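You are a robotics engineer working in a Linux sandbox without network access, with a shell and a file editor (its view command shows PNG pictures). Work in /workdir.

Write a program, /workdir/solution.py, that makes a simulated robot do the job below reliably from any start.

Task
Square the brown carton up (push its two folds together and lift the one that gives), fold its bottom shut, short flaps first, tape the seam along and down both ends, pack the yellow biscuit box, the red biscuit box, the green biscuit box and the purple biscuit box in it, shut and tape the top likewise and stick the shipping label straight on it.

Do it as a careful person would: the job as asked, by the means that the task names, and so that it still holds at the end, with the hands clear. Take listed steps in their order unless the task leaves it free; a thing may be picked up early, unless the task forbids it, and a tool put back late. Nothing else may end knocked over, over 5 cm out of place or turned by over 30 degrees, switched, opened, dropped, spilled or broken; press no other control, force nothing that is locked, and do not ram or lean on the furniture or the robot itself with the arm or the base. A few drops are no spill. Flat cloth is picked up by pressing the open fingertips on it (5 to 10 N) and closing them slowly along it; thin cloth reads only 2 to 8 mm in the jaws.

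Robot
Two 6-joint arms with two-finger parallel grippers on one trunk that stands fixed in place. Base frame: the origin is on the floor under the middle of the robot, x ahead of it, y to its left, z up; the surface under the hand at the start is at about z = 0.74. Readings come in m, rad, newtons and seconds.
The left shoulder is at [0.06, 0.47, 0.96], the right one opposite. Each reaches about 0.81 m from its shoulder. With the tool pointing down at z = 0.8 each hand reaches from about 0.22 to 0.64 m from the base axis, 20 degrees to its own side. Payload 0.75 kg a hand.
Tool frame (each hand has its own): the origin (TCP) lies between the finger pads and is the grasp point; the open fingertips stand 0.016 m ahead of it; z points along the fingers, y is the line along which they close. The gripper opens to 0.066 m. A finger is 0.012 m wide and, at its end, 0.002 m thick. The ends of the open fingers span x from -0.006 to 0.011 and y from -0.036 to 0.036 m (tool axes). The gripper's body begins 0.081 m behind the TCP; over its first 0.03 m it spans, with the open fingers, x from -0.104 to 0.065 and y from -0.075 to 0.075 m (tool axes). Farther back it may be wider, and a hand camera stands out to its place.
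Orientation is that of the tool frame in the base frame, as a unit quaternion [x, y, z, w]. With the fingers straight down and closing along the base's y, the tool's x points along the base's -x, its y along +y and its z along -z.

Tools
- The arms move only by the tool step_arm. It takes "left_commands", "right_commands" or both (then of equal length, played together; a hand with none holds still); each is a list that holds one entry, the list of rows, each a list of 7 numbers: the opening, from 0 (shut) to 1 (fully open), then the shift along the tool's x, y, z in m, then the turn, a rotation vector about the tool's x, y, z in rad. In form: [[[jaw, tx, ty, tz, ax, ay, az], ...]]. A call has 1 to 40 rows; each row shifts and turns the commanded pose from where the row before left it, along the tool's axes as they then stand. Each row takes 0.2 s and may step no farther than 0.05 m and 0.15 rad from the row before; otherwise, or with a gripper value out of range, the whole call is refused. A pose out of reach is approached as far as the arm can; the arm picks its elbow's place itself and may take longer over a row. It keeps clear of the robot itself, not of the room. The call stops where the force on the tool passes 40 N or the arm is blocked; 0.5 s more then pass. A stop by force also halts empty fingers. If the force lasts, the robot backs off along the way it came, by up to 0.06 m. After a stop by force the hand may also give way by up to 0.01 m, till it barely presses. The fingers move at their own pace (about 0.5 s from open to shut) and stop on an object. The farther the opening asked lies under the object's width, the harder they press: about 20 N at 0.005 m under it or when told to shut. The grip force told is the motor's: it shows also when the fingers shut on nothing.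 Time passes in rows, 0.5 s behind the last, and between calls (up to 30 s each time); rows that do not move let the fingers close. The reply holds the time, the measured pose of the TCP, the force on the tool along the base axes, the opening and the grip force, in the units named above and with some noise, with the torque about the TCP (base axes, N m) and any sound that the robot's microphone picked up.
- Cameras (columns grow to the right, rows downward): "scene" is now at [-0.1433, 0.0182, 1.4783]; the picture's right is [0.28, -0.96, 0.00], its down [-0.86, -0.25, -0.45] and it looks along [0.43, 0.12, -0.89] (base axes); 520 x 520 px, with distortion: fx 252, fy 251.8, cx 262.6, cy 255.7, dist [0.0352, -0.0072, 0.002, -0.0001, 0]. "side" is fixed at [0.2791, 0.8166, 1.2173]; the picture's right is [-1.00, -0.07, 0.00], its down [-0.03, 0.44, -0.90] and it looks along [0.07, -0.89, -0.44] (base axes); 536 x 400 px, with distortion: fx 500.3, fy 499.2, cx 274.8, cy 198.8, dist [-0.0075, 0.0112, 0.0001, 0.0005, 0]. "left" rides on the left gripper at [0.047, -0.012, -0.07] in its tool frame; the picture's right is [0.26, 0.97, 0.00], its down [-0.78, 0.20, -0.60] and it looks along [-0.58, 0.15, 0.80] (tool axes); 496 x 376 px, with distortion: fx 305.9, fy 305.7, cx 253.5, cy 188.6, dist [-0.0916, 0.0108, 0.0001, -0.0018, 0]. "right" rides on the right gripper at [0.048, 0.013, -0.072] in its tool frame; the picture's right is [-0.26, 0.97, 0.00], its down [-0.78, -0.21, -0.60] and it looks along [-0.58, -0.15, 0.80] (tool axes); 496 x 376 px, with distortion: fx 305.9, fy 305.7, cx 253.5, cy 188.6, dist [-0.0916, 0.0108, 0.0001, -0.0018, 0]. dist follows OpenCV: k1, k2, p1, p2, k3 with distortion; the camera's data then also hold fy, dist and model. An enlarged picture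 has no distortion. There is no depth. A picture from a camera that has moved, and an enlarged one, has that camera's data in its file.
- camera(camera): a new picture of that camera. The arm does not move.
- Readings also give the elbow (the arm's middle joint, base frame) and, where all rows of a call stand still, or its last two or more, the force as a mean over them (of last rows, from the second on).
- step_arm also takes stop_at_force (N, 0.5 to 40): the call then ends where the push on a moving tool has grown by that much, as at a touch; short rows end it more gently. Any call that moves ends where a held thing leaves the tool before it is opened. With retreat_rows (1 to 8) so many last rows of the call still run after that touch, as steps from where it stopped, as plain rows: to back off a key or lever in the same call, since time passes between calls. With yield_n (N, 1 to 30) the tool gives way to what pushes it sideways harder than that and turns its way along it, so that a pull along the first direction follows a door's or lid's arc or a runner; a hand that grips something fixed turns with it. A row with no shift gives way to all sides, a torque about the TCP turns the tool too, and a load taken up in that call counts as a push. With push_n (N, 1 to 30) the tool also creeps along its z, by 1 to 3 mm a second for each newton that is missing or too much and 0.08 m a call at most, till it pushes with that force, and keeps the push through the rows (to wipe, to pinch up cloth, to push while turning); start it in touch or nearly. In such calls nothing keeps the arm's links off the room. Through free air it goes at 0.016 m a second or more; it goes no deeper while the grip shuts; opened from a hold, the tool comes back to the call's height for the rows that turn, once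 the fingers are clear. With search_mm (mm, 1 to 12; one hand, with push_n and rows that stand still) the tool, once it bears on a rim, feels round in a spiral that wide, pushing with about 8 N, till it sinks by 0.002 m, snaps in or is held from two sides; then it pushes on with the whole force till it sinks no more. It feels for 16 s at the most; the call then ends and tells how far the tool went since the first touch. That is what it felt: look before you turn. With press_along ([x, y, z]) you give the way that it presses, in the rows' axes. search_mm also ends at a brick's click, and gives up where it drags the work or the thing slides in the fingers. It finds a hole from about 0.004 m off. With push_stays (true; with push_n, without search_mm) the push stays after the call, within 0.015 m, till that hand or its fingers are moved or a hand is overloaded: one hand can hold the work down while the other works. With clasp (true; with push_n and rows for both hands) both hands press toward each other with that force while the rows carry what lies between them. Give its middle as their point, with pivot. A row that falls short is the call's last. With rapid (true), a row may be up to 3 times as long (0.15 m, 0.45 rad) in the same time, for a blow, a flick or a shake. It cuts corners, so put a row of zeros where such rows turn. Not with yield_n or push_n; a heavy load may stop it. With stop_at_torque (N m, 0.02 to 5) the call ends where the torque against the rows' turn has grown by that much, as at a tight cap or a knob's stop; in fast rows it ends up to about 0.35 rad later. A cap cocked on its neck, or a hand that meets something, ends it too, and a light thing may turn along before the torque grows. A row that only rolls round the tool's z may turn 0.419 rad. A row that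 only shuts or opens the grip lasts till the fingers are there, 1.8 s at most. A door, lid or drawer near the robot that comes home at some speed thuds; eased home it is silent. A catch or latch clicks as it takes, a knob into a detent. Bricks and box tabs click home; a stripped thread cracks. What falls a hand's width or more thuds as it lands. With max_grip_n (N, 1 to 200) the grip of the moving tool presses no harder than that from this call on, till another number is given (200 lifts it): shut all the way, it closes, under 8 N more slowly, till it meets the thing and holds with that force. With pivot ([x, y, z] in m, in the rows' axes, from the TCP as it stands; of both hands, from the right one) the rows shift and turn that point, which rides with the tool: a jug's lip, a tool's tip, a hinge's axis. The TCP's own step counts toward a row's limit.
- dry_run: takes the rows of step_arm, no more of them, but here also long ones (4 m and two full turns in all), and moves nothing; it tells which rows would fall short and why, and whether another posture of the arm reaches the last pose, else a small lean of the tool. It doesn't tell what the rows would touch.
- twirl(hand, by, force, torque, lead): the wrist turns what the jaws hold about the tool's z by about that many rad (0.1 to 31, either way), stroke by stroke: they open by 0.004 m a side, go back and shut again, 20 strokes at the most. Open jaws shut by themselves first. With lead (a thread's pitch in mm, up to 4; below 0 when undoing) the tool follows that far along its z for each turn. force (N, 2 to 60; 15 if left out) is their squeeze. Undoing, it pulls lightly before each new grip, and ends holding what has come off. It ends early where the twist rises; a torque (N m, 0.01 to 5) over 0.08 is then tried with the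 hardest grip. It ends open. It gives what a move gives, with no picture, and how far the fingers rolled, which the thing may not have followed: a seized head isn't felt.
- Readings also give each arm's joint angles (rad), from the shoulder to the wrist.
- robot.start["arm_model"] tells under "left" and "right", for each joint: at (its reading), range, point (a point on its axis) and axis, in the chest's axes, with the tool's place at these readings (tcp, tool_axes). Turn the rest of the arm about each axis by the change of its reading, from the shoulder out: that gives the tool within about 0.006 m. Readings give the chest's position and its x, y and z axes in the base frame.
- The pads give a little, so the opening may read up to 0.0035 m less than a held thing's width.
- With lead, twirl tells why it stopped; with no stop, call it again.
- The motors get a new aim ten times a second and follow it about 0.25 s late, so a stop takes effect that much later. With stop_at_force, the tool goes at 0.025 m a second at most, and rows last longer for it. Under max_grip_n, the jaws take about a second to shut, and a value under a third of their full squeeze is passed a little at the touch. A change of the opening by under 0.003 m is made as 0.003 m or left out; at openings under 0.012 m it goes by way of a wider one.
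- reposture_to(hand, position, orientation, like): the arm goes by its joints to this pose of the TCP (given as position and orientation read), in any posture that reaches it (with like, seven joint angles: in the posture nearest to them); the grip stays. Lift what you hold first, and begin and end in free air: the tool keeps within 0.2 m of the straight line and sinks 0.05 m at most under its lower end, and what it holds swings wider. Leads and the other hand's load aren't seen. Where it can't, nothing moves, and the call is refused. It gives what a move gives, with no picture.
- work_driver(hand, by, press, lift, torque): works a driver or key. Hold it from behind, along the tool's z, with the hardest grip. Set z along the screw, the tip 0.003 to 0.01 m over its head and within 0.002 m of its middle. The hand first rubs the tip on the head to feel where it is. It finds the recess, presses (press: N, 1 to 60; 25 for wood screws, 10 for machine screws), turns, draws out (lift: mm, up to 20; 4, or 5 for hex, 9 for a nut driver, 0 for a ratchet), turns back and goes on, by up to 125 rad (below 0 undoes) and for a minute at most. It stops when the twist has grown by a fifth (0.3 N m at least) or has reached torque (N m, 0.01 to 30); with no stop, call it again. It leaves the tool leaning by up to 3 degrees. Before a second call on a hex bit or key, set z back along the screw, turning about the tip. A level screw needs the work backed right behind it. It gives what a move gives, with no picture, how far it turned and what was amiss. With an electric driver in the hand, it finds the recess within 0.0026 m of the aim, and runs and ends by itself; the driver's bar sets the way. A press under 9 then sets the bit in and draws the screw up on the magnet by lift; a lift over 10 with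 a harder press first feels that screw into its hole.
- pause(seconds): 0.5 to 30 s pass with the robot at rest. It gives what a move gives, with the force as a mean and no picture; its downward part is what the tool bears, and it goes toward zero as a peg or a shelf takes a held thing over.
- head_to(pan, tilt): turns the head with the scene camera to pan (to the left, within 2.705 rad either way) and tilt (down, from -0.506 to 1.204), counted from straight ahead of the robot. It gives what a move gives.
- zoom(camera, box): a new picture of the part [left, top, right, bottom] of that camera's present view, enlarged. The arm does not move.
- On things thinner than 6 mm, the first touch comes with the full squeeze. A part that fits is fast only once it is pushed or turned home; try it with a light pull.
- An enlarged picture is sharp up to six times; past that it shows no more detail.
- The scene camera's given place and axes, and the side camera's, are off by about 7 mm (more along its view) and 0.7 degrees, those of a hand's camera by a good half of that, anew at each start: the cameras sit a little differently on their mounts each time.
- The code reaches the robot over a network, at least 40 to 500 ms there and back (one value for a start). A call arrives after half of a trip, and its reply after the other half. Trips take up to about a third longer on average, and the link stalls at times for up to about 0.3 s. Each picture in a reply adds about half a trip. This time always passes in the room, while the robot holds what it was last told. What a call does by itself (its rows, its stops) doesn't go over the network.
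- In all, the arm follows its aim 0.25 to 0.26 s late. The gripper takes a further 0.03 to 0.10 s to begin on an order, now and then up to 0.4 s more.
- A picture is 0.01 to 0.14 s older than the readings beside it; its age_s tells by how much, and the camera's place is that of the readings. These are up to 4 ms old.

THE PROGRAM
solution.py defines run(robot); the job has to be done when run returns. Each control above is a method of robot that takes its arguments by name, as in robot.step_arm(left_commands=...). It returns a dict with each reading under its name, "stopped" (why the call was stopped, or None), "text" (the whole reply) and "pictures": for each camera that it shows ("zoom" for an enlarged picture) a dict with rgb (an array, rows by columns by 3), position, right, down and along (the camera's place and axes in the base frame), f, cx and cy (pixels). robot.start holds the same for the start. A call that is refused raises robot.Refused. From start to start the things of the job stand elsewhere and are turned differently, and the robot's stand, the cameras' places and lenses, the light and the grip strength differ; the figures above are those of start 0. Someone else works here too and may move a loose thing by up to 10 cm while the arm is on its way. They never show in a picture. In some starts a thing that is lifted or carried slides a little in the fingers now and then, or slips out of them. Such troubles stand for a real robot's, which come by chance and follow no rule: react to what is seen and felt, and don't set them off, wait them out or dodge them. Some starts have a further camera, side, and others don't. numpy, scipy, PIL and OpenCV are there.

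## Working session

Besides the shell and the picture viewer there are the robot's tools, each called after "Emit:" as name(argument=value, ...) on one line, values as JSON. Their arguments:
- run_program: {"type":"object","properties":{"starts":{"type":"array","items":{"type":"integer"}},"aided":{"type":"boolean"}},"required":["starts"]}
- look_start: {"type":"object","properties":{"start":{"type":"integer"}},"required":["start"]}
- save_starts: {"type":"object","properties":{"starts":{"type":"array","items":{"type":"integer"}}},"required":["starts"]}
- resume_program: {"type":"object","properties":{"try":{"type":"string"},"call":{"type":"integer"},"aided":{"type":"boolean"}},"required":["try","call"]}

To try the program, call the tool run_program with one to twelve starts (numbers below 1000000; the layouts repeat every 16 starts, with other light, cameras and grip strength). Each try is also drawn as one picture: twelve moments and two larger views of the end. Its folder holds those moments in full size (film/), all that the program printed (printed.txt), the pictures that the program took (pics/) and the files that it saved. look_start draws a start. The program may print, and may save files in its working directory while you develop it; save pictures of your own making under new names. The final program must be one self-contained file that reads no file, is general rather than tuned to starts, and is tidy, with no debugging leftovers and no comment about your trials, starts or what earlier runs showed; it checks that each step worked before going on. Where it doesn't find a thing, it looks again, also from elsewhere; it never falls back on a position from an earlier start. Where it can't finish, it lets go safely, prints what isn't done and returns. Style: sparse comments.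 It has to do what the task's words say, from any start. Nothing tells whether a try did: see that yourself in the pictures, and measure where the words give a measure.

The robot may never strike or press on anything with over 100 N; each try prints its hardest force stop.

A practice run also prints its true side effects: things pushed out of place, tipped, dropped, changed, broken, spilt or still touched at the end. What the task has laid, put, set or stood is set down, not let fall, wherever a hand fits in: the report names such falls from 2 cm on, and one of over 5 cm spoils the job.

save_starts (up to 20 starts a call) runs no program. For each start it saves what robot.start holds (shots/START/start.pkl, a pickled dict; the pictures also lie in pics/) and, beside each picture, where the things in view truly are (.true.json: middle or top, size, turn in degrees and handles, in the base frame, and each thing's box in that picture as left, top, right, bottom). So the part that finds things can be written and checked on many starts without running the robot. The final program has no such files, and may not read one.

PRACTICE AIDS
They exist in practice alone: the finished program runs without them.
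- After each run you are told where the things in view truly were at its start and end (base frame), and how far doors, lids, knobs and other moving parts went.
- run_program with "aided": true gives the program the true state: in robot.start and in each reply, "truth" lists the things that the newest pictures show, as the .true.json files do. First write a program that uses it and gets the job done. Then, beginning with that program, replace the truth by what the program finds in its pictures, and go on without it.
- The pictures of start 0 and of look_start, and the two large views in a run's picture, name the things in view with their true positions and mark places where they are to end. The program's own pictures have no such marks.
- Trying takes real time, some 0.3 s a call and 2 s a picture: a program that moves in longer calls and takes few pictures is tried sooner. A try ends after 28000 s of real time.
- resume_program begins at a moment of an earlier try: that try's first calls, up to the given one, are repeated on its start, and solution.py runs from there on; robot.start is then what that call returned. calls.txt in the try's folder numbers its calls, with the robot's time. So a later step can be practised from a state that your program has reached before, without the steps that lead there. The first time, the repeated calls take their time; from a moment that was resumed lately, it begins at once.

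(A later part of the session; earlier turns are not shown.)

```bash
cd /workdir && cat src/dev.py | sed -n 1,156p; cat B F S
```

```text
import json, pickle, os, sys, types, traceback, time
np.set_printoptions(precision=4, suppress=True, linewidth=220)
_LOG = open("log.txt", "w")
TRUTH, CALLS, OPT = {}, [0], {"watch": False}
def log(*a):
    print(*a, file=_LOG, flush=True)
def fmt(c):
    if isinstance(c, np.ndarray) and c.shape == (4, 4): return '(%.3f %.3f %.0f)' % tuple(place_of(c))
    if isinstance(c, (tuple, list, np.ndarray)): return '[' + ' '.join(map(fmt, c)) + ']'
    return '%.3g' % c if isinstance(c, (float, np.floating)) else str(c)
def mm(v): return '[' + ' '.join('%.0f' % (1000 * x) for x in v) + ']'
class Counter:
    def __init__(self, robot):
        self._r, self.start, self.Refused = robot, robot.start, robot.Refused
    def __getattr__(self, k):
        f = getattr(self._r, k)
        def call(**kw):
            CALLS[0] += 1
            r = f(**kw)
            if k in ("zoom", "camera") and "truth" in r:
                TRUTH.clear(); TRUTH.update({t["name"].replace("brown carton ", "").replace(" biscuit box", ""): t for t in r["truth"]})
            hs = " ".join(l for l in r["text"].split("\n") if l.startswith("heard"))
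            if r.get("stopped"): log(f"!! {CALLS[0]} {k}", r["stopped"][:100], hs)
            elif hs: log(f"   {CALLS[0]}", hs[:100])
            if k == "step_arm":
                extra = [l for l in r["text"].split("\n") if l.strip() and not l.startswith(("time_s", "left_", "right_", "chest", "head", "left joints", "right joints", "truth", "heard", "stop"))]
                if extra: log(f"?? {CALLS[0]}", str(extra)[:250])
            return r
        return call
def true_box():
    t = TRUTH
    th = [t[k]["now"] if k != "back wall" else 180 - t[k]["now"] for k in ("right wall", "left wall", "back wall") if k in t]
    th = th[0] if th else 90.0
    c, s = cos(th), sin(th)
    o = np.array([-0.067 * c, 0.067 * s, 0])
    loc = {"left wall": (0.1 - 0.134 * c, 0.134 * s, 0), "right wall": (-0.1, 0, 0), "back wall": (-0.1 - 0.134 * c, 0.134 * s, 0)}
    for e, sg in (("bottom", -1), ("top", 1)):
        loc.update({f"front {e} flap": (0, -0.0015, sg * 0.0455), f"back {e} flap": (-0.134 * c, 0.134 * s + 0.0015, sg * 0.0455),
                    f"left {e} flap": (0.1015 - 0.067 * c, 0.067 * s, sg * 0.042), f"right {e} flap": (-0.1015 - 0.067 * c, 0.067 * s, sg * 0.042)})
    A, B = [], []
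    for k, p in loc.items():
        if k in t: A.append(np.array(p) - o); B.append(t[k]["pivot"])
        if k in t and k.endswith("wall"): A.append(np.array(p) - o - 0.06 * Z); B.append(t[k]["pivot"] + 0.06 * np.array(t[k]["axis"]))
    if "brown carton" in t: A.append(np.array([0, -0.0015, 0]) - o); B.append(t["brown carton"]["centre"])
    A, B = np.array(A), np.array(B); assert len(A) >= 3
    R = Rot.align_vectors(B - B.mean(0), A - A.mean(0))[0].as_matrix()
    return frame(R, B.mean(0) - R @ A.mean(0)), th
def true_carton():
    try: K, th = true_box()
    except Exception: return "?"
    p = at(K, [0.067 * cos(th), -0.067 * sin(th), 0]) if abs(K[2, 2]) < 0.5 else K[:3, 3]
    fl = " ".join(f"{k[0]}{k.split()[1][0]}{v['now']:.0f}" for k, v in sorted(TRUTH.items(), key=lambda kv: kv[0].split()[1:] + [kv[0]]) if k.endswith("flap") and abs(v["now"]) > 3)
    fl = fl.replace("bb90 ", "").replace("fb90 ", "").replace("lb90 ", "").replace("rb90", "")
    tilt = min(np.degrees(np.arccos(min(1, abs(K[2, k])))) for k in (1, 2))
    return f"{p[0]:.3f} {p[1]:.3f} {wrap(yaw_of(K) - 90, 180):.0f} th{th:.0f}" + (f" tilt{tilt:.0f} z{K[2, 3]:.3f}" if tilt > 2 else "") + " " + fl
def true_gun(rig):
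    g = TRUTH["red tape gun"]; h = np.array(g["handles"][0]); d = np.array(g["centre"]) - h
    return frame(Rot.align_vectors([unit(d), rig.pose("right")[:3, 1]], [unit([0.093, 0.017, 0]), Y], weights=[100, 1])[0].as_matrix(), h)
_fit, LAST = fit, []
def fit(views, model, guess, doubt, screens=()):
    x, share = _fit(views, model, guess, doubt, screens); LAST.append((views[0], model(*x), screens, share)); del LAST[:-40]
    return x, share
def overlay(name, v, parts, screens):
    im = np.clip(v.rgb * 130, 0, 255).astype(np.uint8).copy()
    for u, w in v.outline(parts, screens)[2]: cv2.circle(im, (int(round(u)), int(round(w))), 1, (0, 255, 255), -1)
    cv2.imwrite(f"v{CALLS[0]:04d}_{name.replace(' ', '_')}.jpg", im[..., ::-1])
def sight_note(self, name, *w):
    if name in HANDS: return (w[0] < 7 or w[1] > 0.9) and log("  align", name, *map(fmt, w[:3]))
    if name == "contents": return log(f"  {CALLS[0]} contents", w[0])
    if name == "tape":
        im = np.clip(w[0].rgb * 150, 0, 255).astype(np.uint8).copy()
        for u, v in w[0].project(w[1]): cv2.circle(im, (int(round(u)), int(round(v))), 1, (0, 255, 255), -1)
        cv2.imwrite(f"v{CALLS[0]:04d}_tape.jpg", im[..., ::-1])
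        return log(f"  {CALLS[0]} tape", *(["%.2f" % v for v in w[2]] if w[2].max() > 0.75 else ["ok %.2f" % w[2].max()]))
    x, share, t = w[0], w[1], ""
    for v, parts, screens, s in LAST[::-1]:
        if s == share: overlay(name, v, parts, screens); break
    if name.startswith("confirm"):
        if (share > 0.45 and np.hypot(*x[:2]) < 0.0055) or w[2] <= 25: return
    elif name == "carton": t = true_carton()
    elif name in TRUTH:
        b = TRUTH[name]; e = x[:2] - b["centre"][:2]; a = wrap(x[2] - b["yaw"], 180); t = f"err {mm(e)} {a:.0f}"
        if np.linalg.norm(e) < 0.003 and abs(a) < 4 and share > 0.6: return
    elif name == "gun" and "red tape gun" in TRUTH:
        g = TRUTH["red tape gun"]; t = f"err {mm(x[:2] - at(flat(*g['handles'][0], g['yaw']), ROLL)[:2])} {x[2] - g['yaw']:.0f}"
    elif name in ("feeder", "label") and "shipping label" in TRUTH:
        b = TRUTH["shipping label"]; t = f"true {b['centre']} {b['yaw']} {b['tilt']}"
    elif name == "held":
        if "red tape gun" not in TRUTH: return
        G = true_gun(self.rig); E = LAST[-1][1][3].T[:3, 3]; H = inv(self.rig.pose("right")) @ G
        return log(f"  {CALLS[0]} held {share:.2f} err", mm(E - at(G, ROLLER)), "psi", round(np.degrees(np.arctan2(H[0, 0], H[2, 0]))))
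    log(f"  {CALLS[0]} see {name}", fmt(x), f"{share:.2f}", *w[2:], t)
Sight.note = sight_note
def job_note(self, tag, *w):
    rig = self.rig
    if isinstance(rig, Rehearsal): return
    if tag == "step":
        log(f"## step {w[0]} {list(WORK)[w[0]]} try {w[1]} call {CALLS[0]} t={rig.reply['time_s']:.0f} real={time.time() - T0:.0f}")
        if not w[1]: checkpoint(self, w[0])
        if w[0] >= OPT.get("stop", 99) or w[1] >= OPT.get("tries", 9): raise SystemError("stop")
    elif tag == "trouble":
        log("!! TROUBLE", CALLS[0], str(w[0])[:110], [f.name for f in traceback.extract_tb(w[0].__traceback__)[1:] if f.name not in ("play", "move", "go", "both", "perform")])
        peek(self, "trouble")
    elif w or tag.startswith("rated"):
        if not tag.endswith("1.00") or "rehearse" in tag: log("  " + tag, *map(fmt, w))
    else:
        out = [f"  {CALLS[0]} {tag}: lag"] + [mm(rig.lag(h)) for h in HANDS] + ["o", *[round(1000 * rig.opening(h), 1) for h in HANDS]]
        if OPT["watch"]:
            peek(self, tag); out += [true_carton()]
            if "red tape gun" in TRUTH and TRUTH["red tape gun"]["centre"][2] > 0.78:
                D = inv(self.C) @ true_gun(rig); out += ["roller", mm(at(D, ROLLER)), "lean", round(np.degrees(np.arctan2(-D[1, 0], -D[2, 0])))]
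            log(*out)
Moves.note = job_note
def peek(job, tag, size=0.26):
    if "scene" not in job.sight.grey: return
    v = job.sight.zoom(np.array([0.36, -0.04, 0.86]), size)
    cv2.imwrite(f"v{CALLS[0]:04d}_{''.join(c for c in tag if c.isalpha())[:10]}.jpg", np.clip(v.rgb * 130, 0, 255).astype(np.uint8)[..., ::-1])
def as_module():
    m = types.ModuleType(Rig.__module__); m.__dict__.update(globals()); sys.modules[Rig.__module__] = m
def checkpoint(job, n):
    robot = job.rig.robot; job.rig.robot = job.sight.robot = None
    pickle.dump((CALLS[0], n, job, dict(FAULTS)), open(f"cp{n}.pkl", "wb")); job.rig.robot = job.sight.robot = robot
T0 = time.time()
def run(robot):
    import warnings; warnings.simplefilter('ignore')
    as_module(); OPT.update(OPTIONS); robot = Counter(robot)
    try:
        if OPT.get("cp"):
            CALLS[0], n, job, faults = pickle.load(open("/workdir/runs/" + OPT["cp"], "rb")); FAULTS.update(faults); job.rig.robot = job.sight.robot = robot; job.rig.sounds = ""; job.packed = set(job.packed); job.plans = getattr(job, "plans", {}); job.creased = False; job.label_yaw = None; job.top = getattr(job, "top", None); job.rig.awake = time.monotonic()
            if OPT.get("call"): CALLS[0] = OPT["call"]; job.rig.reply = robot.start; job.rig.rebase(*HANDS)
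        else:
            rig = Rig(robot); job, n = Job(rig, Sight(rig)), 0
        OPT.get("main", carry_out)(job, n)
        peek(job, "end", 0.15); log("## end", CALLS[0], true_carton(), f"real={time.time() - T0:.0f}")
    except Exception as e:
        log("!! CRASH", repr(e), [(f.name, f.lineno) for f in traceback.extract_tb(e.__traceback__)[1:]])

_square = Moves.square
def square(self, *a):
    if type(self.rig) is not Rig or not OPT.get("trace"): return _square(self, *a)
    rig = self.rig; self.args = a; checkpoint(self, f"s{CALLS[0]}"); log("square", fmt(a), "cp", CALLS[0])
    def step(**k):
        Rig.step(rig, **k); r = rig.reply
        P = [at(inv(a[0]) @ rig.pose(h), [0, side, TIP]) for h, side in zip(HANDS, (-0.0015, -0.033))]
        if P[0][2] < 0.012 and P[1][2] < OPT.get("upto", 0.05):
            log(f"  {CALLS[0]} L {1000*(P[0][1]-LONG):.1f} z{1000*P[0][2]:.1f}", mm(rig.lag("left")), np.round(r["left_ft_force"]).astype(int),
                f"R {1000*(P[1][1]+LONG+2*WIDE):.1f} z{1000*P[1][2]:.1f}", mm(rig.lag("right")), np.round(r["right_ft_force"]).astype(int))
    rig.step = step
    try: return _square(self, *a)
    finally: del rig.step
Moves.square = square
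def square_test(job, n):
    try: job.square(*job.args)
    except Failed as e: log("FAILED", str(e)[:80])
#!/bin/bash
# ./B 'dict(...)' : build the practice program with these options; src/exp.py is appended if EXP=1
cd /workdir; cat src/core.py src/room.py src/eye.py src/sight.py src/job.py src/plan.py src/dev.py $([ -n "$EXP" ] && echo src/exp.py) > solution.py
echo "OPTIONS = dict($1)" >> solution.py; python3 -m pyflakes solution.py 2>/dev/null | grep -v "imported but\|redefinition"; python3 -c "import ast;ast.parse(open('solution.py').read())"
#!/usr/bin/env python3
# ./F : build the clean program
import re, ast, subprocess
s = "".join(open(f"/workdir/src/{n}.py").read() for n in "core room eye sight job plan".split())
s = re.sub(r"    def note\(self, \*what\):\n        pass\n\n", "", s)
s = re.sub(r"^ *(if [^\n]*: )?(self|job)\.note\([^\n]*\n", "", s, flags=re.M)
s = s.replace('''    rig = Rig(robot)
    carry_out(Job(rig, Sight(rig)), 0)


def carry_out(job, first):
''', '''    rig = Rig(robot)
    job = Job(rig, Sight(rig))
''').replace("range(first, len(work))", "range(len(work))").replace("for attempt in range(", "for _ in range(")
assert ".note(" not in s and "carry_out" not in s
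ast.parse(s); open("/workdir/solution.py", "w").write(s)
print(len(s.split("\n")), "lines", subprocess.run("python3 -m pyflakes /workdir/solution.py", shell=True, capture_output=True, text=True).stdout)
#!/bin/bash
# ./S RUN : short summary of a run's logs
cd /workdir; for d in $(ls -d runs/$1_start* | sort -t t -k3 -n); do echo "== ${d#*_start}: $(tail -1 $d/printed.txt | cut -c1-90) | $(grep '^##' $d/log.txt | tail -1 | cut -c4-90)"; grep "^!!\|  aside\|snap, rip\|tape [0-9]" $d/log.txt | cut -c1-${W:-170} | head -${N:-8}; done
```

```bash
cd /workdir && cat O | head -40; (./O 0 1 2 3 4 5 6 7 8 9 10 11 12 13 14 15 > tmp/o_all.txt 2>&1); cut -c1-200 tmp/o_all.txt | tail -40
```

```text
#!/bin/bash
# ./O [-v] layouts : offline rehearsal on two cores
export OMP_NUM_THREADS=1 OPENBLAS_NUM_THREADS=1; v=""; [ "$1" = "-v" ] && { v=-v; shift; }
rm -f tmp/o_*.txt; echo "$@" | tr ' ' '\n' | timeout 570 xargs -P2 -I{} sh -c "python3 tmp/off.py $v {} > tmp/o_{}.txt 2>&1"
for s in "$@"; do cat tmp/o_$s.txt | sed 's/ 1.00  / 1 /g' | grep -v '^$'; donecut: tmp/o_all.txt: No such file or directory
```

```bash
cd /workdir && cat src/plan.py | sed -n 1,260p
```

```text
def apart(A, B):
    """The distance between two places of the carton, a degree counting as two millimetres."""
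    return np.linalg.norm((A - B)[:2, 3]) + 0.002 * abs(wrap(yaw_of(A) - yaw_of(B)))


def taping_places(C, xs=(), ys=steps(-0.075, 0.015, 0.015), yaws=(30, 24, 36)):
    """Places for the standing carton, beginning with those where the gun is worked most easily."""
    usual = 0.37 if C[2, 3] < UPSIDE_DOWN else 0.32
    xs = xs if len(xs) else usual + steps(-0.012, 0.024, 0.012)
    best = ranked(lambda x, y, yaw: abs(x - usual) + abs(y + 0.03) + 0.002 * abs(yaw - 30), xs, ys, yaws)
    return [(flat(x, y, C[2, 3], yaw),) for x, y, yaw in best]


class Job(Moves):
    """The steps of the job; each looks first, so it can be begun again after a mishap."""

    def __init__(self, rig, sight):
        super().__init__(rig, sight)
        self.C, self.G, self.next, self.flaps, self.creased = None, None, None, OPEN, False
        self.packed, self.top, self.stack, self.needed, self.label_yaw = set(), None, 0.038, [], None

    def prepare(self):
        """Find the things, and use them to measure the true geometry of both arms."""
        rig, sight = self.rig, self.sight
        rig.room["unknown"] = Block(flat(0.45, 0, TABLE + 0.04, 0), [0.55, 1.4, 0.08])
        self.jaws(1.0, rest=0)
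        self.rig.park()
        sight.align_head()
        self.survey()
        del rig.room["unknown"]
        before, middle, shots = dict(sight.seen), at(self.C, [0.09, -0.05, 0.01]), {}
        for hand, s in SIGNS:
            shots[hand] = [sight.shoot(hand, q) for q in sight.lookouts(hand, middle + 0.04 * s * Y)]
            self.rig.park(hand)
        self.survey()
        things = [b for name, parts in sight.seen.items() for a, b in zip(before[name], parts) if apart(a.T, b.T) < 0.01]
        for hand, arm in rig.arms.items():
            sight.align_hand(hand, shots[hand], things, middle)
            arm.goal = pose_for(hand, arm.q)

    def survey(self):
        self.G = self.sight.gun()
        self.sight.label()
        for name in BISCUITS:
            self.sight.biscuit(name)
        self.C, _ = self.sight.unsquared(self.C)
        self.sight.surroundings()

    def look(self, C=None, *flaps):
        self.C, self.flaps = self.sight.standing(self.C if C is None else C, *flaps or [self.flaps])
        return self.C

    def find_gun(self):
        """Where the gun lies; if it has been moved, so is, for the most part, the place where it belongs."""
        left_at, G = self.sight.seen.get("gun"), self.sight.gun()
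        if left_at and apart(left_at[0].T, G) > 0.03:
            self.G = blend(self.G, G, 0.65)
        return G

    def watch(self):
        """Look for the things again that are no longer where they were."""
        finders = {name: partial(self.sight.biscuit, name) for name in BISCUITS} | {"gun": self.find_gun, "feeder": self.sight.label}
        for name, find in finders.items():
            try:
                self.sight.confirm(name, 0.012)
            except (Failed, KeyError):
                with suppress(Failed):
                    find()

    def recover(self):
        """After a mishap: stop pushing, put down what is still held and take the hands away."""
        rig = self.rig
        with suppress(Failed):
            rig.move(push=dict.fromkeys(HANDS, 0 * Z), rest=2)
        rig.room.pop("shut carton", None)
        for hand, arm in rig.arms.items():
            if rig.opening(hand) < 0.012 or arm.jaw > 0:
                rig.load[hand] = []
            with suppress(Failed):
                if hand == "left" and self.label_yaw is not None:
                    rig.go(hand, jaw=0, rest=3)
                elif not rig.load[hand]:
                    rig.go(hand, jaw=np.clip((rig.opening(hand) + 0.015) / 0.066, 0.3, 1), rest=2)
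        for hand in HANDS:
            back = -rig.goal(hand)[:3, 2] * (not rig.load[hand])
            for away in (0.02 * Z + 0.05 * back, 0.05 * Z):
                with suppress(Failed):
                    rig.go(hand, shifted(rig.goal(hand), away), speed=0.08)
        for hand in 2 * sorted(HANDS, key=lambda h: not rig.load[h]):
            with suppress(Failed):
                if rig.load[hand] and rig.load[hand][0].colour:
                    self.put_down(hand, self.taken_at)
                elif rig.load[hand]:
                    rig.enter(hand, carrying(SWING))
                    self.put_gun_back()
                rig.park(hand)

    def around(self, *but):
        return [block for name, block in self.rig.room.items() if name not in but]

    def make_room(self, *work):
        """Think the work through, and set aside the boxes that stand in its way."""
        for _ in range(len(BISCUITS) + 1):
            trial = self.trial(self.rig.floor)
            for step in work:
                step(trial)
            earlier, self.needed = self.needed, self.needed + trial.rig.swept
            if not trial.rig.in_the_way:
                return
            fixed = self.around(*BISCUITS) + [trial.rig.room["carton"]]
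            if not all(self.set_aside(name, fixed, np.vstack(self.needed)) or self.free_box(name)
                       for name in sorted(trial.rig.in_the_way)):
                if not earlier and len(work) == 1:
                    raise Failed("there is no free place for the boxes")
                work, self.needed = work[:1], []

    def set_aside(self, name, fixed, needed):
        """Move a box off the needed points, to where the fixed things leave room to take it again; False if there is no such place."""
        box, others = self.sight.biscuit(name), self.around(name)
        ways = list(islice(grips(box, others, FETCHING), 6))
        if not ways:
            return False
        places = ranked(lambda x, y, yaw: np.hypot(x - box.T[0, 3], y - box.T[1, 3]) + 0.001 * abs(yaw),
                        steps(0.24, 0.62, 0.01), steps(round(self.G[1, 3], 2) + 0.03, 0.36, 0.01), (0, -30, 30, -60, 60, 90))
        free = [Block(flat(x, y, box.T[2, 3], yaw), 2 * box.half, name) for x, y, yaw in places]
        free = [there for there in free if gap(there.points(), others, False) > 0.01 and there.gap(needed) > 0.012]
        for onward, there in product((PACKING[:24], FETCHING[:40]), free):
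            if apart(there.T, box.T) > 0.02 and any(grips(there, fixed, onward)):
                for (hand, grip), end in product(ways, (0, 180)):
                    T = there.T @ frame(turn(Z, end)) @ inv(hold(grip))
                    if has_room(hand, T, others):
                        self.note("aside", name, hand, there.T)
                        self.pick(name, hand, grip)
                        self.put_down(hand, T)
                        self.sight.last[name][:3] = place_of(there.T)
                        self.rig.park(hand)
                        self.sight.biscuit(name)
                        return True
        return False

    def free_box(self, name):
        """Slide a box that no hand can take to the nearest place where one can; False if there is none or no need."""
        def moved(way):
            return Block(shifted(box.T, way), 2 * box.half, name)

        def in_reach(way):
            return any(grips(moved(way), self.around(*BISCUITS), FETCHING[:60]))

        box, others = self.sight.biscuit(name), self.around(name)
        if any(grips(box, self.around(*BISCUITS), FETCHING)):
            return False
        tight = min(0.004, gap(box.points(), others, False) - 0.001)
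        touches = ranked(lambda hand, along, lean, spin: lean + 200 * abs(along) + 0.02 * abs(spin),
                         HANDS, (0, -0.02, 0.02), (5, 8), (0, -60, 60))
        for x, y in ranked(np.hypot, steps(-0.14, 0.06, 0.02), steps(-0.12, 0.12, 0.02)):
            way = x * X + y * Y
            clear = all(gap(moved(share * way).points(), others, False) > tight for share in steps(0.2, 1, 0.2))
            if clear and in_reach(way) and in_reach(0.6 * way):
                for touch in touches:
                    if self.rating(Job.draw_box, (name, way, *touch)) > 0.3:
                        self.note("draw", name, way, touch)
                        self.draw_box(name, way, *touch)
                        self.sight.biscuit(name)
                        return True
        return False

    def square_up(self):
        def open_up(job, F):
            usual = np.clip(F[1, 3] + 0.1, 0.02, 0.12)
            ways = ranked(lambda travel, hand: abs(travel - usual) + abs(hand[0]) + 0.002 * hand[1],
                          (0.03, 0.06, 0.09, 0.12), ((0, 0), (-0.025, 0), (-0.025, 15), (-0.025, 21), (-0.025, 27), (-0.035, 27), (-0.03, 30)))
            job.C = job.perform(Job.square, [(F, angle, travel, *hand) for travel, hand in ways])

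        def bring(job, goal):
            xs = [x for x in (0, 0.03, 0.06, 0.09) if at(F, [x, -WIDE, 0])[0] > 0.26]
            job.perform(Job.drag, [(F, goal, x, bulge) for bulge in (0, 0.015, 0.03, -0.015) for x in xs])
            job.rig.park()

        def rehearse(job, goal):
            open_up(job, goal)
            if apart(goal, F) > 0.01:
                bring(job, goal)
            job.bottom_up()

        F, angle = self.sight.unsquared(self.C)
        if angle < 10:
            goals = [flat(x, round(F[1, 3], 2) + dy, TABLE, yaw)
                     for x, dy, yaw in product((0.335, 0.32, 0.35, 0.308), steps(-0.06, 0.13, 0.01), (0, -6))]
            goals.sort(key=lambda T: apart(T, F) + 2 * abs(T[0, 3] - 0.335) + 0.004 * abs(yaw_of(T)))
            goal, = self.plan(rehearse, [(T,) for T in [F] * bool(abs(yaw_of(F)) < 9 and 0.3 < F[0, 3] < 0.36) + goals])
            for _ in range(3):
                if apart(goal, F) > 0.012 or apart(goal, F) > 0.003 and self.rating(rehearse, (F,)) < 0.35:
                    bring(self, goal)
                    F, angle = self.sight.unsquared(goal)
                    self.watch()
        self.C = F
        if angle < 74:
            open_up(self, F)
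            self.C, angle = self.sight.unsquared(self.C, 85)
        if angle < 74:
            raise Failed("the carton did not stay open")

    def stand_up(self, bottom, places, then=None):
        """Stand the lying carton at the first place that leaves room for what follows."""
        def stand(job, C, pitch):
            job.next = C
            job.stand(lying_frame(F, angle), C, pitch)
            job.look(C, OPEN)

        def rehearse(job, C, pitch):
            stand(job, C, pitch)
            if then:
                then(job)

        if self.next is not None and self.sight.has_become(standing_parts(self.next)):
            self.look(self.next, OPEN)
        else:
            F, angle = self.sight.lying(self.C, 85, bottom)
            stand(self, *self.plan(rehearse, [(C, pitch) for C in places for pitch in (41, 35)]))

    def bottom_up(self):
        places = ranked(lambda x, y: abs(x - 0.305) + abs(y + 0.025), (0.29, 0.305, 0.32), steps(-0.085, 0.02, 0.015))
        self.stand_up(OPEN, [flat(x, y, UPSIDE_DOWN, 0) for x, y in places])

    def fold(self):
        """Fold the upper flaps, short ones first, and leave the carton where it can be taped."""
        def bend_at(job, middle):
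            job.long_flaps(C, bent, middle, middle)

        def fold_long(job, D):
            job.perform(Job.long_flaps, [(C, bent, D, D), (C, bent, middle, D)])
            job.rig.park()
            job.look(D, AJAR)

        def rehearse(job, D):
            job.C = D
            job.tape_here()
            fold_long(job, D)

        far, _, near, _ = self.flaps
        self.look(None, self.flaps, (far, 85, near, 85), (0, 85, 0, 85), AJAR)
        for _ in range(4):
            if self.creased and min(self.flaps[1::2]) > 76:
                break
            self.creased = self.short_flaps(self.C)
            self.rig.park()
            self.look(None, (far, 85, near, 85), (far, 0, near, 85), (far, 85, near, 0))
        else:
            raise Failed("the short flaps spring back")
        C, bent = self.C, {s: max(angle, -50) * (abs(angle) > 8) for s, angle in zip((-1, 1), self.flaps[::2])}
        middle, = self.plan(bend_at, taping_places(C, steps(0.29, 0.41, 0.03), steps(-0.1, 0.1, 0.025), (30, 20, 5, -8)))
        fold_long(self, *self.plan(rehearse, taping_places(C)[:30]))
        if min(self.flaps[::2]) < 28:
            raise Failed("the long flaps did not fold")

    def shift(self, D):
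        self.slide(self.C, D)
        self.rig.park()
```

```bash
cd /workdir && for s in $(seq 0 15); do echo "-- $s: $(grep -v '^$' tmp/o_$s.txt | tail -2 | tr '\n' '|' | cut -c1-260)"; done
```

```text
-- 0: == 0 aside purple aside red square_up 0.68 L/feeder 67s | bottom_up 0.80 L/deck 0s | fold 1.00  1s | tape 1.00  1s | tip_over 0.60 R/roll 0s | top_up 0.92 L/deck 0s | open_wide 1.00  0s | pack 0.97 Lload/feeder green 0s | fold 0.60 R/roll 22s | tape 1.00  1s |
-- 1: == 1 aside green square_up 0.69 R/roll 25s | bottom_up 0.92 L/deck 0s | fold 1.00  1s | tape 1.00  1s | tip_over 0.89 L/label 0s | top_up 0.92 L/deck 0s | open_wide 1.00  0s | pack 0.36 R/roll purple 0s | fold 0.74 L/feeder 18s | tape 1.00  1s | stick_label 1.
-- 2: == 2 aside red square_up 1.00  22s | bottom_up 0.92 L/deck 0s | fold 1.00  1s | tape 1.00  1s | tip_over 1.00  0s | top_up 0.92 L/deck 0s | open_wide 1.00  0s | pack 1.00  red 0s | fold 1.00  1s | tape 1.00  1s | stick_label 1.00  0s | |
-- 3: == 3 square_up 0.86 Ljoints 5s | bottom_up 0.92 L/deck 0s | fold 1.00  1s | tape 1.00  1s | tip_over 1.00  0s | top_up 0.92 L/deck 0s | open_wide 1.00  0s | pack 1.00  red 0s | fold 0.91 L/feeder 1s | tape 1.00  1s | stick_label 1.00  0s | |
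-- 4: == 4 square_up 1.00  6s | bottom_up 0.92 L/deck 0s | fold 1.00  1s | tape 1.00  1s | tip_over 1.00  0s | top_up 0.92 R/deck 0s | open_wide 1.00  0s | aside yellow aside red pack 0.74 L/label red 6s | fold 1.00  1s | tape 1.00  1s | stick_label 1.00  0s | |
-- 5: == 5 square_up 0.65 L/table 16s | bottom_up 0.92 R/deck 0s | fold 1.00  1s | tape 1.00  1s | tip_over 0.87 carton/feeder 0s | top_up 0.92 R/deck 0s | open_wide 1.00  0s | pack 1.00  0s | fold 0.85 L/feeder 5s | tape 1.00  1s | stick_label 0.85 L/feeder 1s | |
-- 6: == 6 square_up 0.68 L/deck 20s | bottom_up 0.80 L/deck 0s | fold 1.00  1s | tape 1.00  1s | tip_over 0.89 L/label 0s | top_up 0.66 L/deck 0s | open_wide 1.00  0s | pack 1.00  green 0s | fold 0.45 Ljoints 27s | tape 0.55 Rload/label 1s | stick_label 0.69 L/feed
-- 7: == 7 square_up 1.00  4s | bottom_up 0.92 R/deck 0s | fold 1.00  1s | tape 1.00  1s | tip_over 1.00  0s | top_up 0.92 L/deck 0s | open_wide 1.00  0s | pack 1.00  yellow 0s | fold 1.00  1s | tape 1.00  1s | stick_label 1.00  0s | |
-- 8: == 8 aside yellow square_up 1.00  22s | bottom_up 0.92 L/deck 0s | fold 1.00  1s | tape 1.00  1s | tip_over 1.00  0s | top_up 0.92 L/deck 0s | open_wide 1.00  0s | pack 0.55 L/feeder 0s | fold 1.00  1s | tape 1.00  1s | stick_label 1.00  0s | |
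-- 9: == 9 square_up 1.00  5s | bottom_up 0.92 L/deck 0s | fold 1.00  1s | tape 1.00  1s | tip_over 1.00  0s | top_up 0.92 L/deck 0s | open_wide 1.00  0s | aside red pack 1.00  red 3s | fold 1.00  1s | tape 1.00  1s | stick_label 1.00  0s | |
-- 10: == 10 square_up 1.00  14s | bottom_up 0.92 L/deck 0s | fold 1.00  1s | tape 1.00  1s | tip_over 0.91 R/gunle 0s | top_up 0.92 L/deck 0s | open_wide 1.00  0s | pack 0.48 L/feeder green 0s | fold 1.00  1s | tape 1.00  1s | stick_label 1.00  0s | |
-- 11: == 11 aside purple aside yellow square_up 0.90 Rjoints 68s | bottom_up 0.92 L/deck 0s | fold 1.00  1s | tape 0.83 Rload/deck 1s | tip_over 1.00  0s | top_up 0.92 L/deck 0s | open_wide 1.00  0s | pack 0.55 R/feeder 0s | fold 1.00  3s | tape 0.83 Rload/deck 1s |
-- 12: == 12 square_up 1.00  4s | bottom_up 0.92 L/deck 0s | fold 1.00  1s | tape 1.00  1s | tip_over 1.00  0s | top_up 0.92 L/deck 0s | open_wide 1.00  0s | aside green pack 0.80 Ljoints green 3s | fold 0.97 R/roll 2s | tape 1.00  1s | stick_label 1.00  0s | |
-- 13: == 13 aside yellow square_up 1.00  21s | bottom_up 0.92 L/deck 0s | fold 1.00  1s | tape 1.00  1s | tip_over 1.00  0s | top_up 0.92 L/deck 0s | open_wide 1.00  0s | pack 1.00  red yellow 0s | fold 1.00  1s | tape 1.00  1s | stick_label 1.00  0s | |
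-- 14: == 14 square_up 1.00  9s | bottom_up 0.92 L/deck 0s | fold 1.00  1s | tape 1.00  2s | tip_over 1.00  0s | top_up 0.92 R/deck 0s | open_wide 1.00  0s | aside green pack 0.86 Rjoints green purple 3s | fold 0.93 L/label 3s | tape 1.00  1s | stick_label 1.00  0s |
-- 15: == 15 aside purple aside yellow square_up 1.00  43s | bottom_up 0.92 L/deck 0s | fold 1.00  1s | tape 1.00  1s | tip_over 1.00  0s | top_up 0.92 L/deck 0s | open_wide 1.00  0s | pack 1.00  green 0s | fold 0.76 L/feeder 15s | tape 1.00  1s | stick_label 1.00  0
```

```bash
cd /workdir && cat src/plan.py | sed -n 260,480p
```

```text
        self.rig.park()
        self.look(D)

    def tape(self):
        def rehearse(job, D):
            job.shift(D)
            job.tape_here()

        self.look(None, self.flaps, AJAR, (70, 85, 70, 85))
        if self.rating(Job.tape_here, ()) < 0.1:
            self.shift(*self.plan(rehearse, taping_places(self.C)[:30]))
        self.tape_here()

    def tape_here(self):
        def press_and_tack(job, pitch, yaw):
            job.press_shut(C, pitch, yaw)
            if apart(C, job.look(None, SHUT)) > 0.012:
                raise Failed("the fingers missed a flap")
            job.take_gun(G)
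            job.tack(job.C)

        def pin_and_strip(job, pitch, yaw):
            job.hold_aside(job.C, pitch, yaw)
            for _ in range(3):
                if job.strip(job.look(None, SHUT)):
                    break

        C, G = self.C, self.find_gun()
        ways = ranked(lambda pitch, yaw: abs(pitch - 32) + 0.5 * abs(yaw), (35, 28, 42, 23), (0, 8, -8, 15, -15, 25, -25))
        self.perform(press_and_tack, ways)
        self.perform(pin_and_strip, [(pitch, yaw) for pitch in (36, 30, 42) for yaw in (70, 55, 85)])
        self.put_gun_back()
        self.lift_off("left")
        self.rig.park()
        self.sight.gun()
        self.look(None, SHUT, AJAR)
        if min(self.flaps[::2]) < 55:
            raise Failed("the tape does not hold the flaps")
        for place in self.sight.untaped(self.C):
            raise Failed(f"the {place} is not taped")

    def put_gun_back(self):
        middle = at(self.G, [0.093, 0, 0])
        self.perform(Job.return_gun, [(motion(middle, -0.015, 0, 0, 0, 0, yaw) @ self.G,) for yaw in (0, -5, -10, 5, -15)])

    def tip_over(self):
        def tip(job, D, *clasp):
            job.slide(C, D)
            job.rig.park()
            job.C = job.look(D, SHUT)
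            job.next = flat(0.335, job.C[1, 3], TABLE, yaw_of(job.C))
            job.lay_down(job.C, 0.335, *clasp)
            job.rig.park()
            job.C, _ = job.sight.lying(job.next, 90, SHUT)

        def rehearse(job, *choice):
            tip(job, *choice)
            job.top_up()

        if self.next is not None and self.sight.has_become(lying_parts(*place_of(self.next), 90, SHUT)):
            self.C, _ = self.sight.lying(self.next, 90, SHUT)
        else:
            C = self.look(None, SHUT)
            places = ranked(lambda y, yaw, clasp: abs(y + 0.01) + 0.004 * abs(yaw) + 0.006 * clasp[0] + 3 * clasp[1],
                            steps(-0.13, 0.11, 0.02), (0, -8, 8), ((6, 0), (10, 0), (10, 0.008)))
            tip(self, *self.plan(rehearse, [(flat(0.335, y, C[2, 3], yaw), *clasp) for y, yaw, clasp in places]))

    def top_up(self):
        def reach_boxes(job):
            job.open_wide()
            job.rig.fits(Block(job.rig.room["carton"].T, 2 * job.rig.room["carton"].half + 0.025))
            job.rig.in_the_way |= {name for name, box in job.rig.room.items()
                                   if name in BISCUITS and not any(grips(box, job.around(*BISCUITS), FETCHING))}

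        places = ranked(lambda x, y: abs(x - 0.275) + abs(y + 0.015), (0.275, 0.29), steps(-0.06, 0.03, 0.015))
        self.stand_up(SHUT, [flat(x, y, RIGHT_WAY_UP, 0) for x, y in places], reach_boxes)

    def open_wide(self):
        self.look(None, OPEN, FLARED)
        if self.flaps[0] > -20:
            self.flare(self.C, -self.flaps[0])
            self.look(None, FLARED, OPEN)
        if self.flaps[0] > -20:
            raise Failed("the far flap springs back")

    def stow(self, hand, slot):
        self.perform(Job.put_in, [(hand, self.C, SLOTS[slot], self.stack if slot == 3 else 0.0065, lean) for lean in (18, 22, 14)])
        self.rig.park(hand)

    def centre_box(self, name):
        """The short flaps have to pass the top box on both sides; returns whether there was nothing to do."""
        self.sight.last[name][:3] = place_of(self.C)
        try:
            box = self.sight.biscuit(name, TABLE + self.stack)
        except Failed:
            return True
        self.note("top box", inv(self.C) @ box.T, np.abs(at(inv(self.C), box.points())[:, 1]).max())
        if np.abs(at(inv(self.C), box.points())[:, 1]).max() > 0.033:
            for hand, grip in grips(box, self.sight.seen["carton"], PACKING, 0.004):
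                self.pick(name, hand, grip)
                self.stow(hand, 3)
                return False
        del self.rig.room[name], self.sight.seen[name]
        return True

    def pack(self):
        def fetch(job):
            """Pack the next box; if no hand can take it for that, first move it or its nearest neighbour."""
            for hand, grip in grips(box, job.around(name), PACKING):
                job.note("packing", name, hand, np.round(grip[:3, 2], 2))
                job.top = name
                job.pick(name, hand, grip)
                if len(job.packed) == 1:
                    job.stack = 0.005 + 2 * box.half[2]
                return job.stow(hand, len(job.packed))
            for needed in hand_room(job):
                for other in sorted(boxes, key=lambda other: np.linalg.norm((boxes[other].T - box.T)[:, 3])):
                    if job.set_aside(other, job.around(other), needed * (other != name)):
                        return
            raise Failed(f"the {name} box is out of reach")

        def hand_room(job):
            return [hand_points(box.T @ grip, 1) for _, grip in islice(grips(box, job.around(*BISCUITS), PACKING + FETCHING), 1)]

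        def rehearse(job, D):
            job.shift(D)
            job.rig.fits(Block(job.rig.room["carton"].T, 2 * job.rig.room["carton"].half + 0.012))
            fetch(job)

        for _ in range(3 * len(BISCUITS)):
            C = self.look()
            self.packed = self.packed | self.sight.contents(C)
            if len(self.packed) == len(BISCUITS):
                return any(self.centre_box(self.top) for _ in range(3))
            boxes = {name: self.sight.biscuit(name) for name in BISCUITS if name not in self.packed}
            name, box = next(iter(boxes.items()))
            if hand_room(self):
                fetch(self)
                continue
            places = ranked(lambda x, y: abs(x - 0.28) + abs(y - C[1, 3]), (0.28, 0.3), steps(-0.1, 0.08, 0.02))
            try:
                D, = self.plan(rehearse, [(flat(x, y, C[2, 3], 0),) for x, y in places])
            except Failed:
                if not self.free_box(name):
                    raise
            else:
                self.shift(D)
        raise Failed("the boxes do not stay in the carton")

    def stick_label(self):
        def stick(job, pitch, yaw):
            job.peel(L, pitch, yaw)
            lay(job, yaw)

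        def lay(job, yaw):
            C = job.look(None, SHUT)
            ways = ranked(lambda side, slope, roll: 5 * side + slope + 2 * roll, (-1, 1), (25, 32, 39), (0, 7, 14, 21) if yaw else (0,))
            job.perform(Job.lay_label, [(place(C, side), yaw, slope, -roll * np.sign(yaw)) for side, slope, roll in ways])
            job.rig.park()

        def place(C, side):
            return C @ flat(0.033 * side, 0, 0.003, -90)

        def stuck():
            C = self.look(None, SHUT)
            return [place(C, side) for side in (-1, 1) if self.sight.whiteness(place(C, side), *LABEL[:2]) > 0.25]

        if self.label_yaw is not None and not self.sight.on_feeder():
            lay(self, self.label_yaw)
        elif not stuck():
            L = self.sight.label()
            self.perform(stick, ranked(lambda pitch, yaw: abs(pitch - 30) + abs(yaw), (30, 24, 36, 42), steps(-60, 30, 15)))
        for goal in stuck()[:1]:
            del self.sight.seen["carton"]
            if abs(wrap(yaw_of(self.sight.loose_label(goal, 0.008, 8)) - yaw_of(goal))) > 8:
                raise Failed("the label is stuck on crookedly")
            return
        raise Failed("the label is not on the carton")


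SLOTS = (0.053,), (-0.016, 0.02, 0.007), (-0.054,), (0.0,)
WORK = {"finding the things": Job.prepare, "squaring the carton": Job.square_up, "standing it bottom up": Job.bottom_up,
        "folding the bottom": Job.fold, "taping the bottom": Job.tape, "tipping it over": Job.tip_over,
        "standing it top up": Job.top_up, "opening it wide": Job.open_wide, "packing the boxes": Job.pack,
        "folding the top": Job.fold, "taping the top": Job.tape, "sticking the label on": Job.stick_label}


def run(robot):
    rig = Rig(robot)
    carry_out(Job(rig, Sight(rig)), 0)


def carry_out(job, first):
    names, work = list(WORK), list(WORK.values())
    packing, mishaps = work.index(Job.pack), (Failed, job.rig.robot.Refused, ValueError, IndexError, KeyError)
    for n in range(first, len(work)):
        job.next, job.creased = None, False
        for attempt in range(5):
            job.note("step", n, attempt)
            try:
                if 0 < n < packing:
                    job.watch()
                    job.make_room(*work[n:packing if n == 1 else n + 1])
                work[n](job)
                break
            except mishaps as trouble:
                why = str(trouble)
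                job.note("trouble", trouble)
                print(f"While {names[n]}: {why}.")
                with suppress(*mishaps):
                    job.recover()
        else:
            print(f"Stopped because {why}. Not done: {', '.join(names[n:])}.")
            return
    print("Done.")
```

```bash
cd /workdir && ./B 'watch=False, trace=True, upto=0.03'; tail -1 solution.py
```

```text
OPTIONS = dict(watch=False, trace=True, upto=0.03)
```

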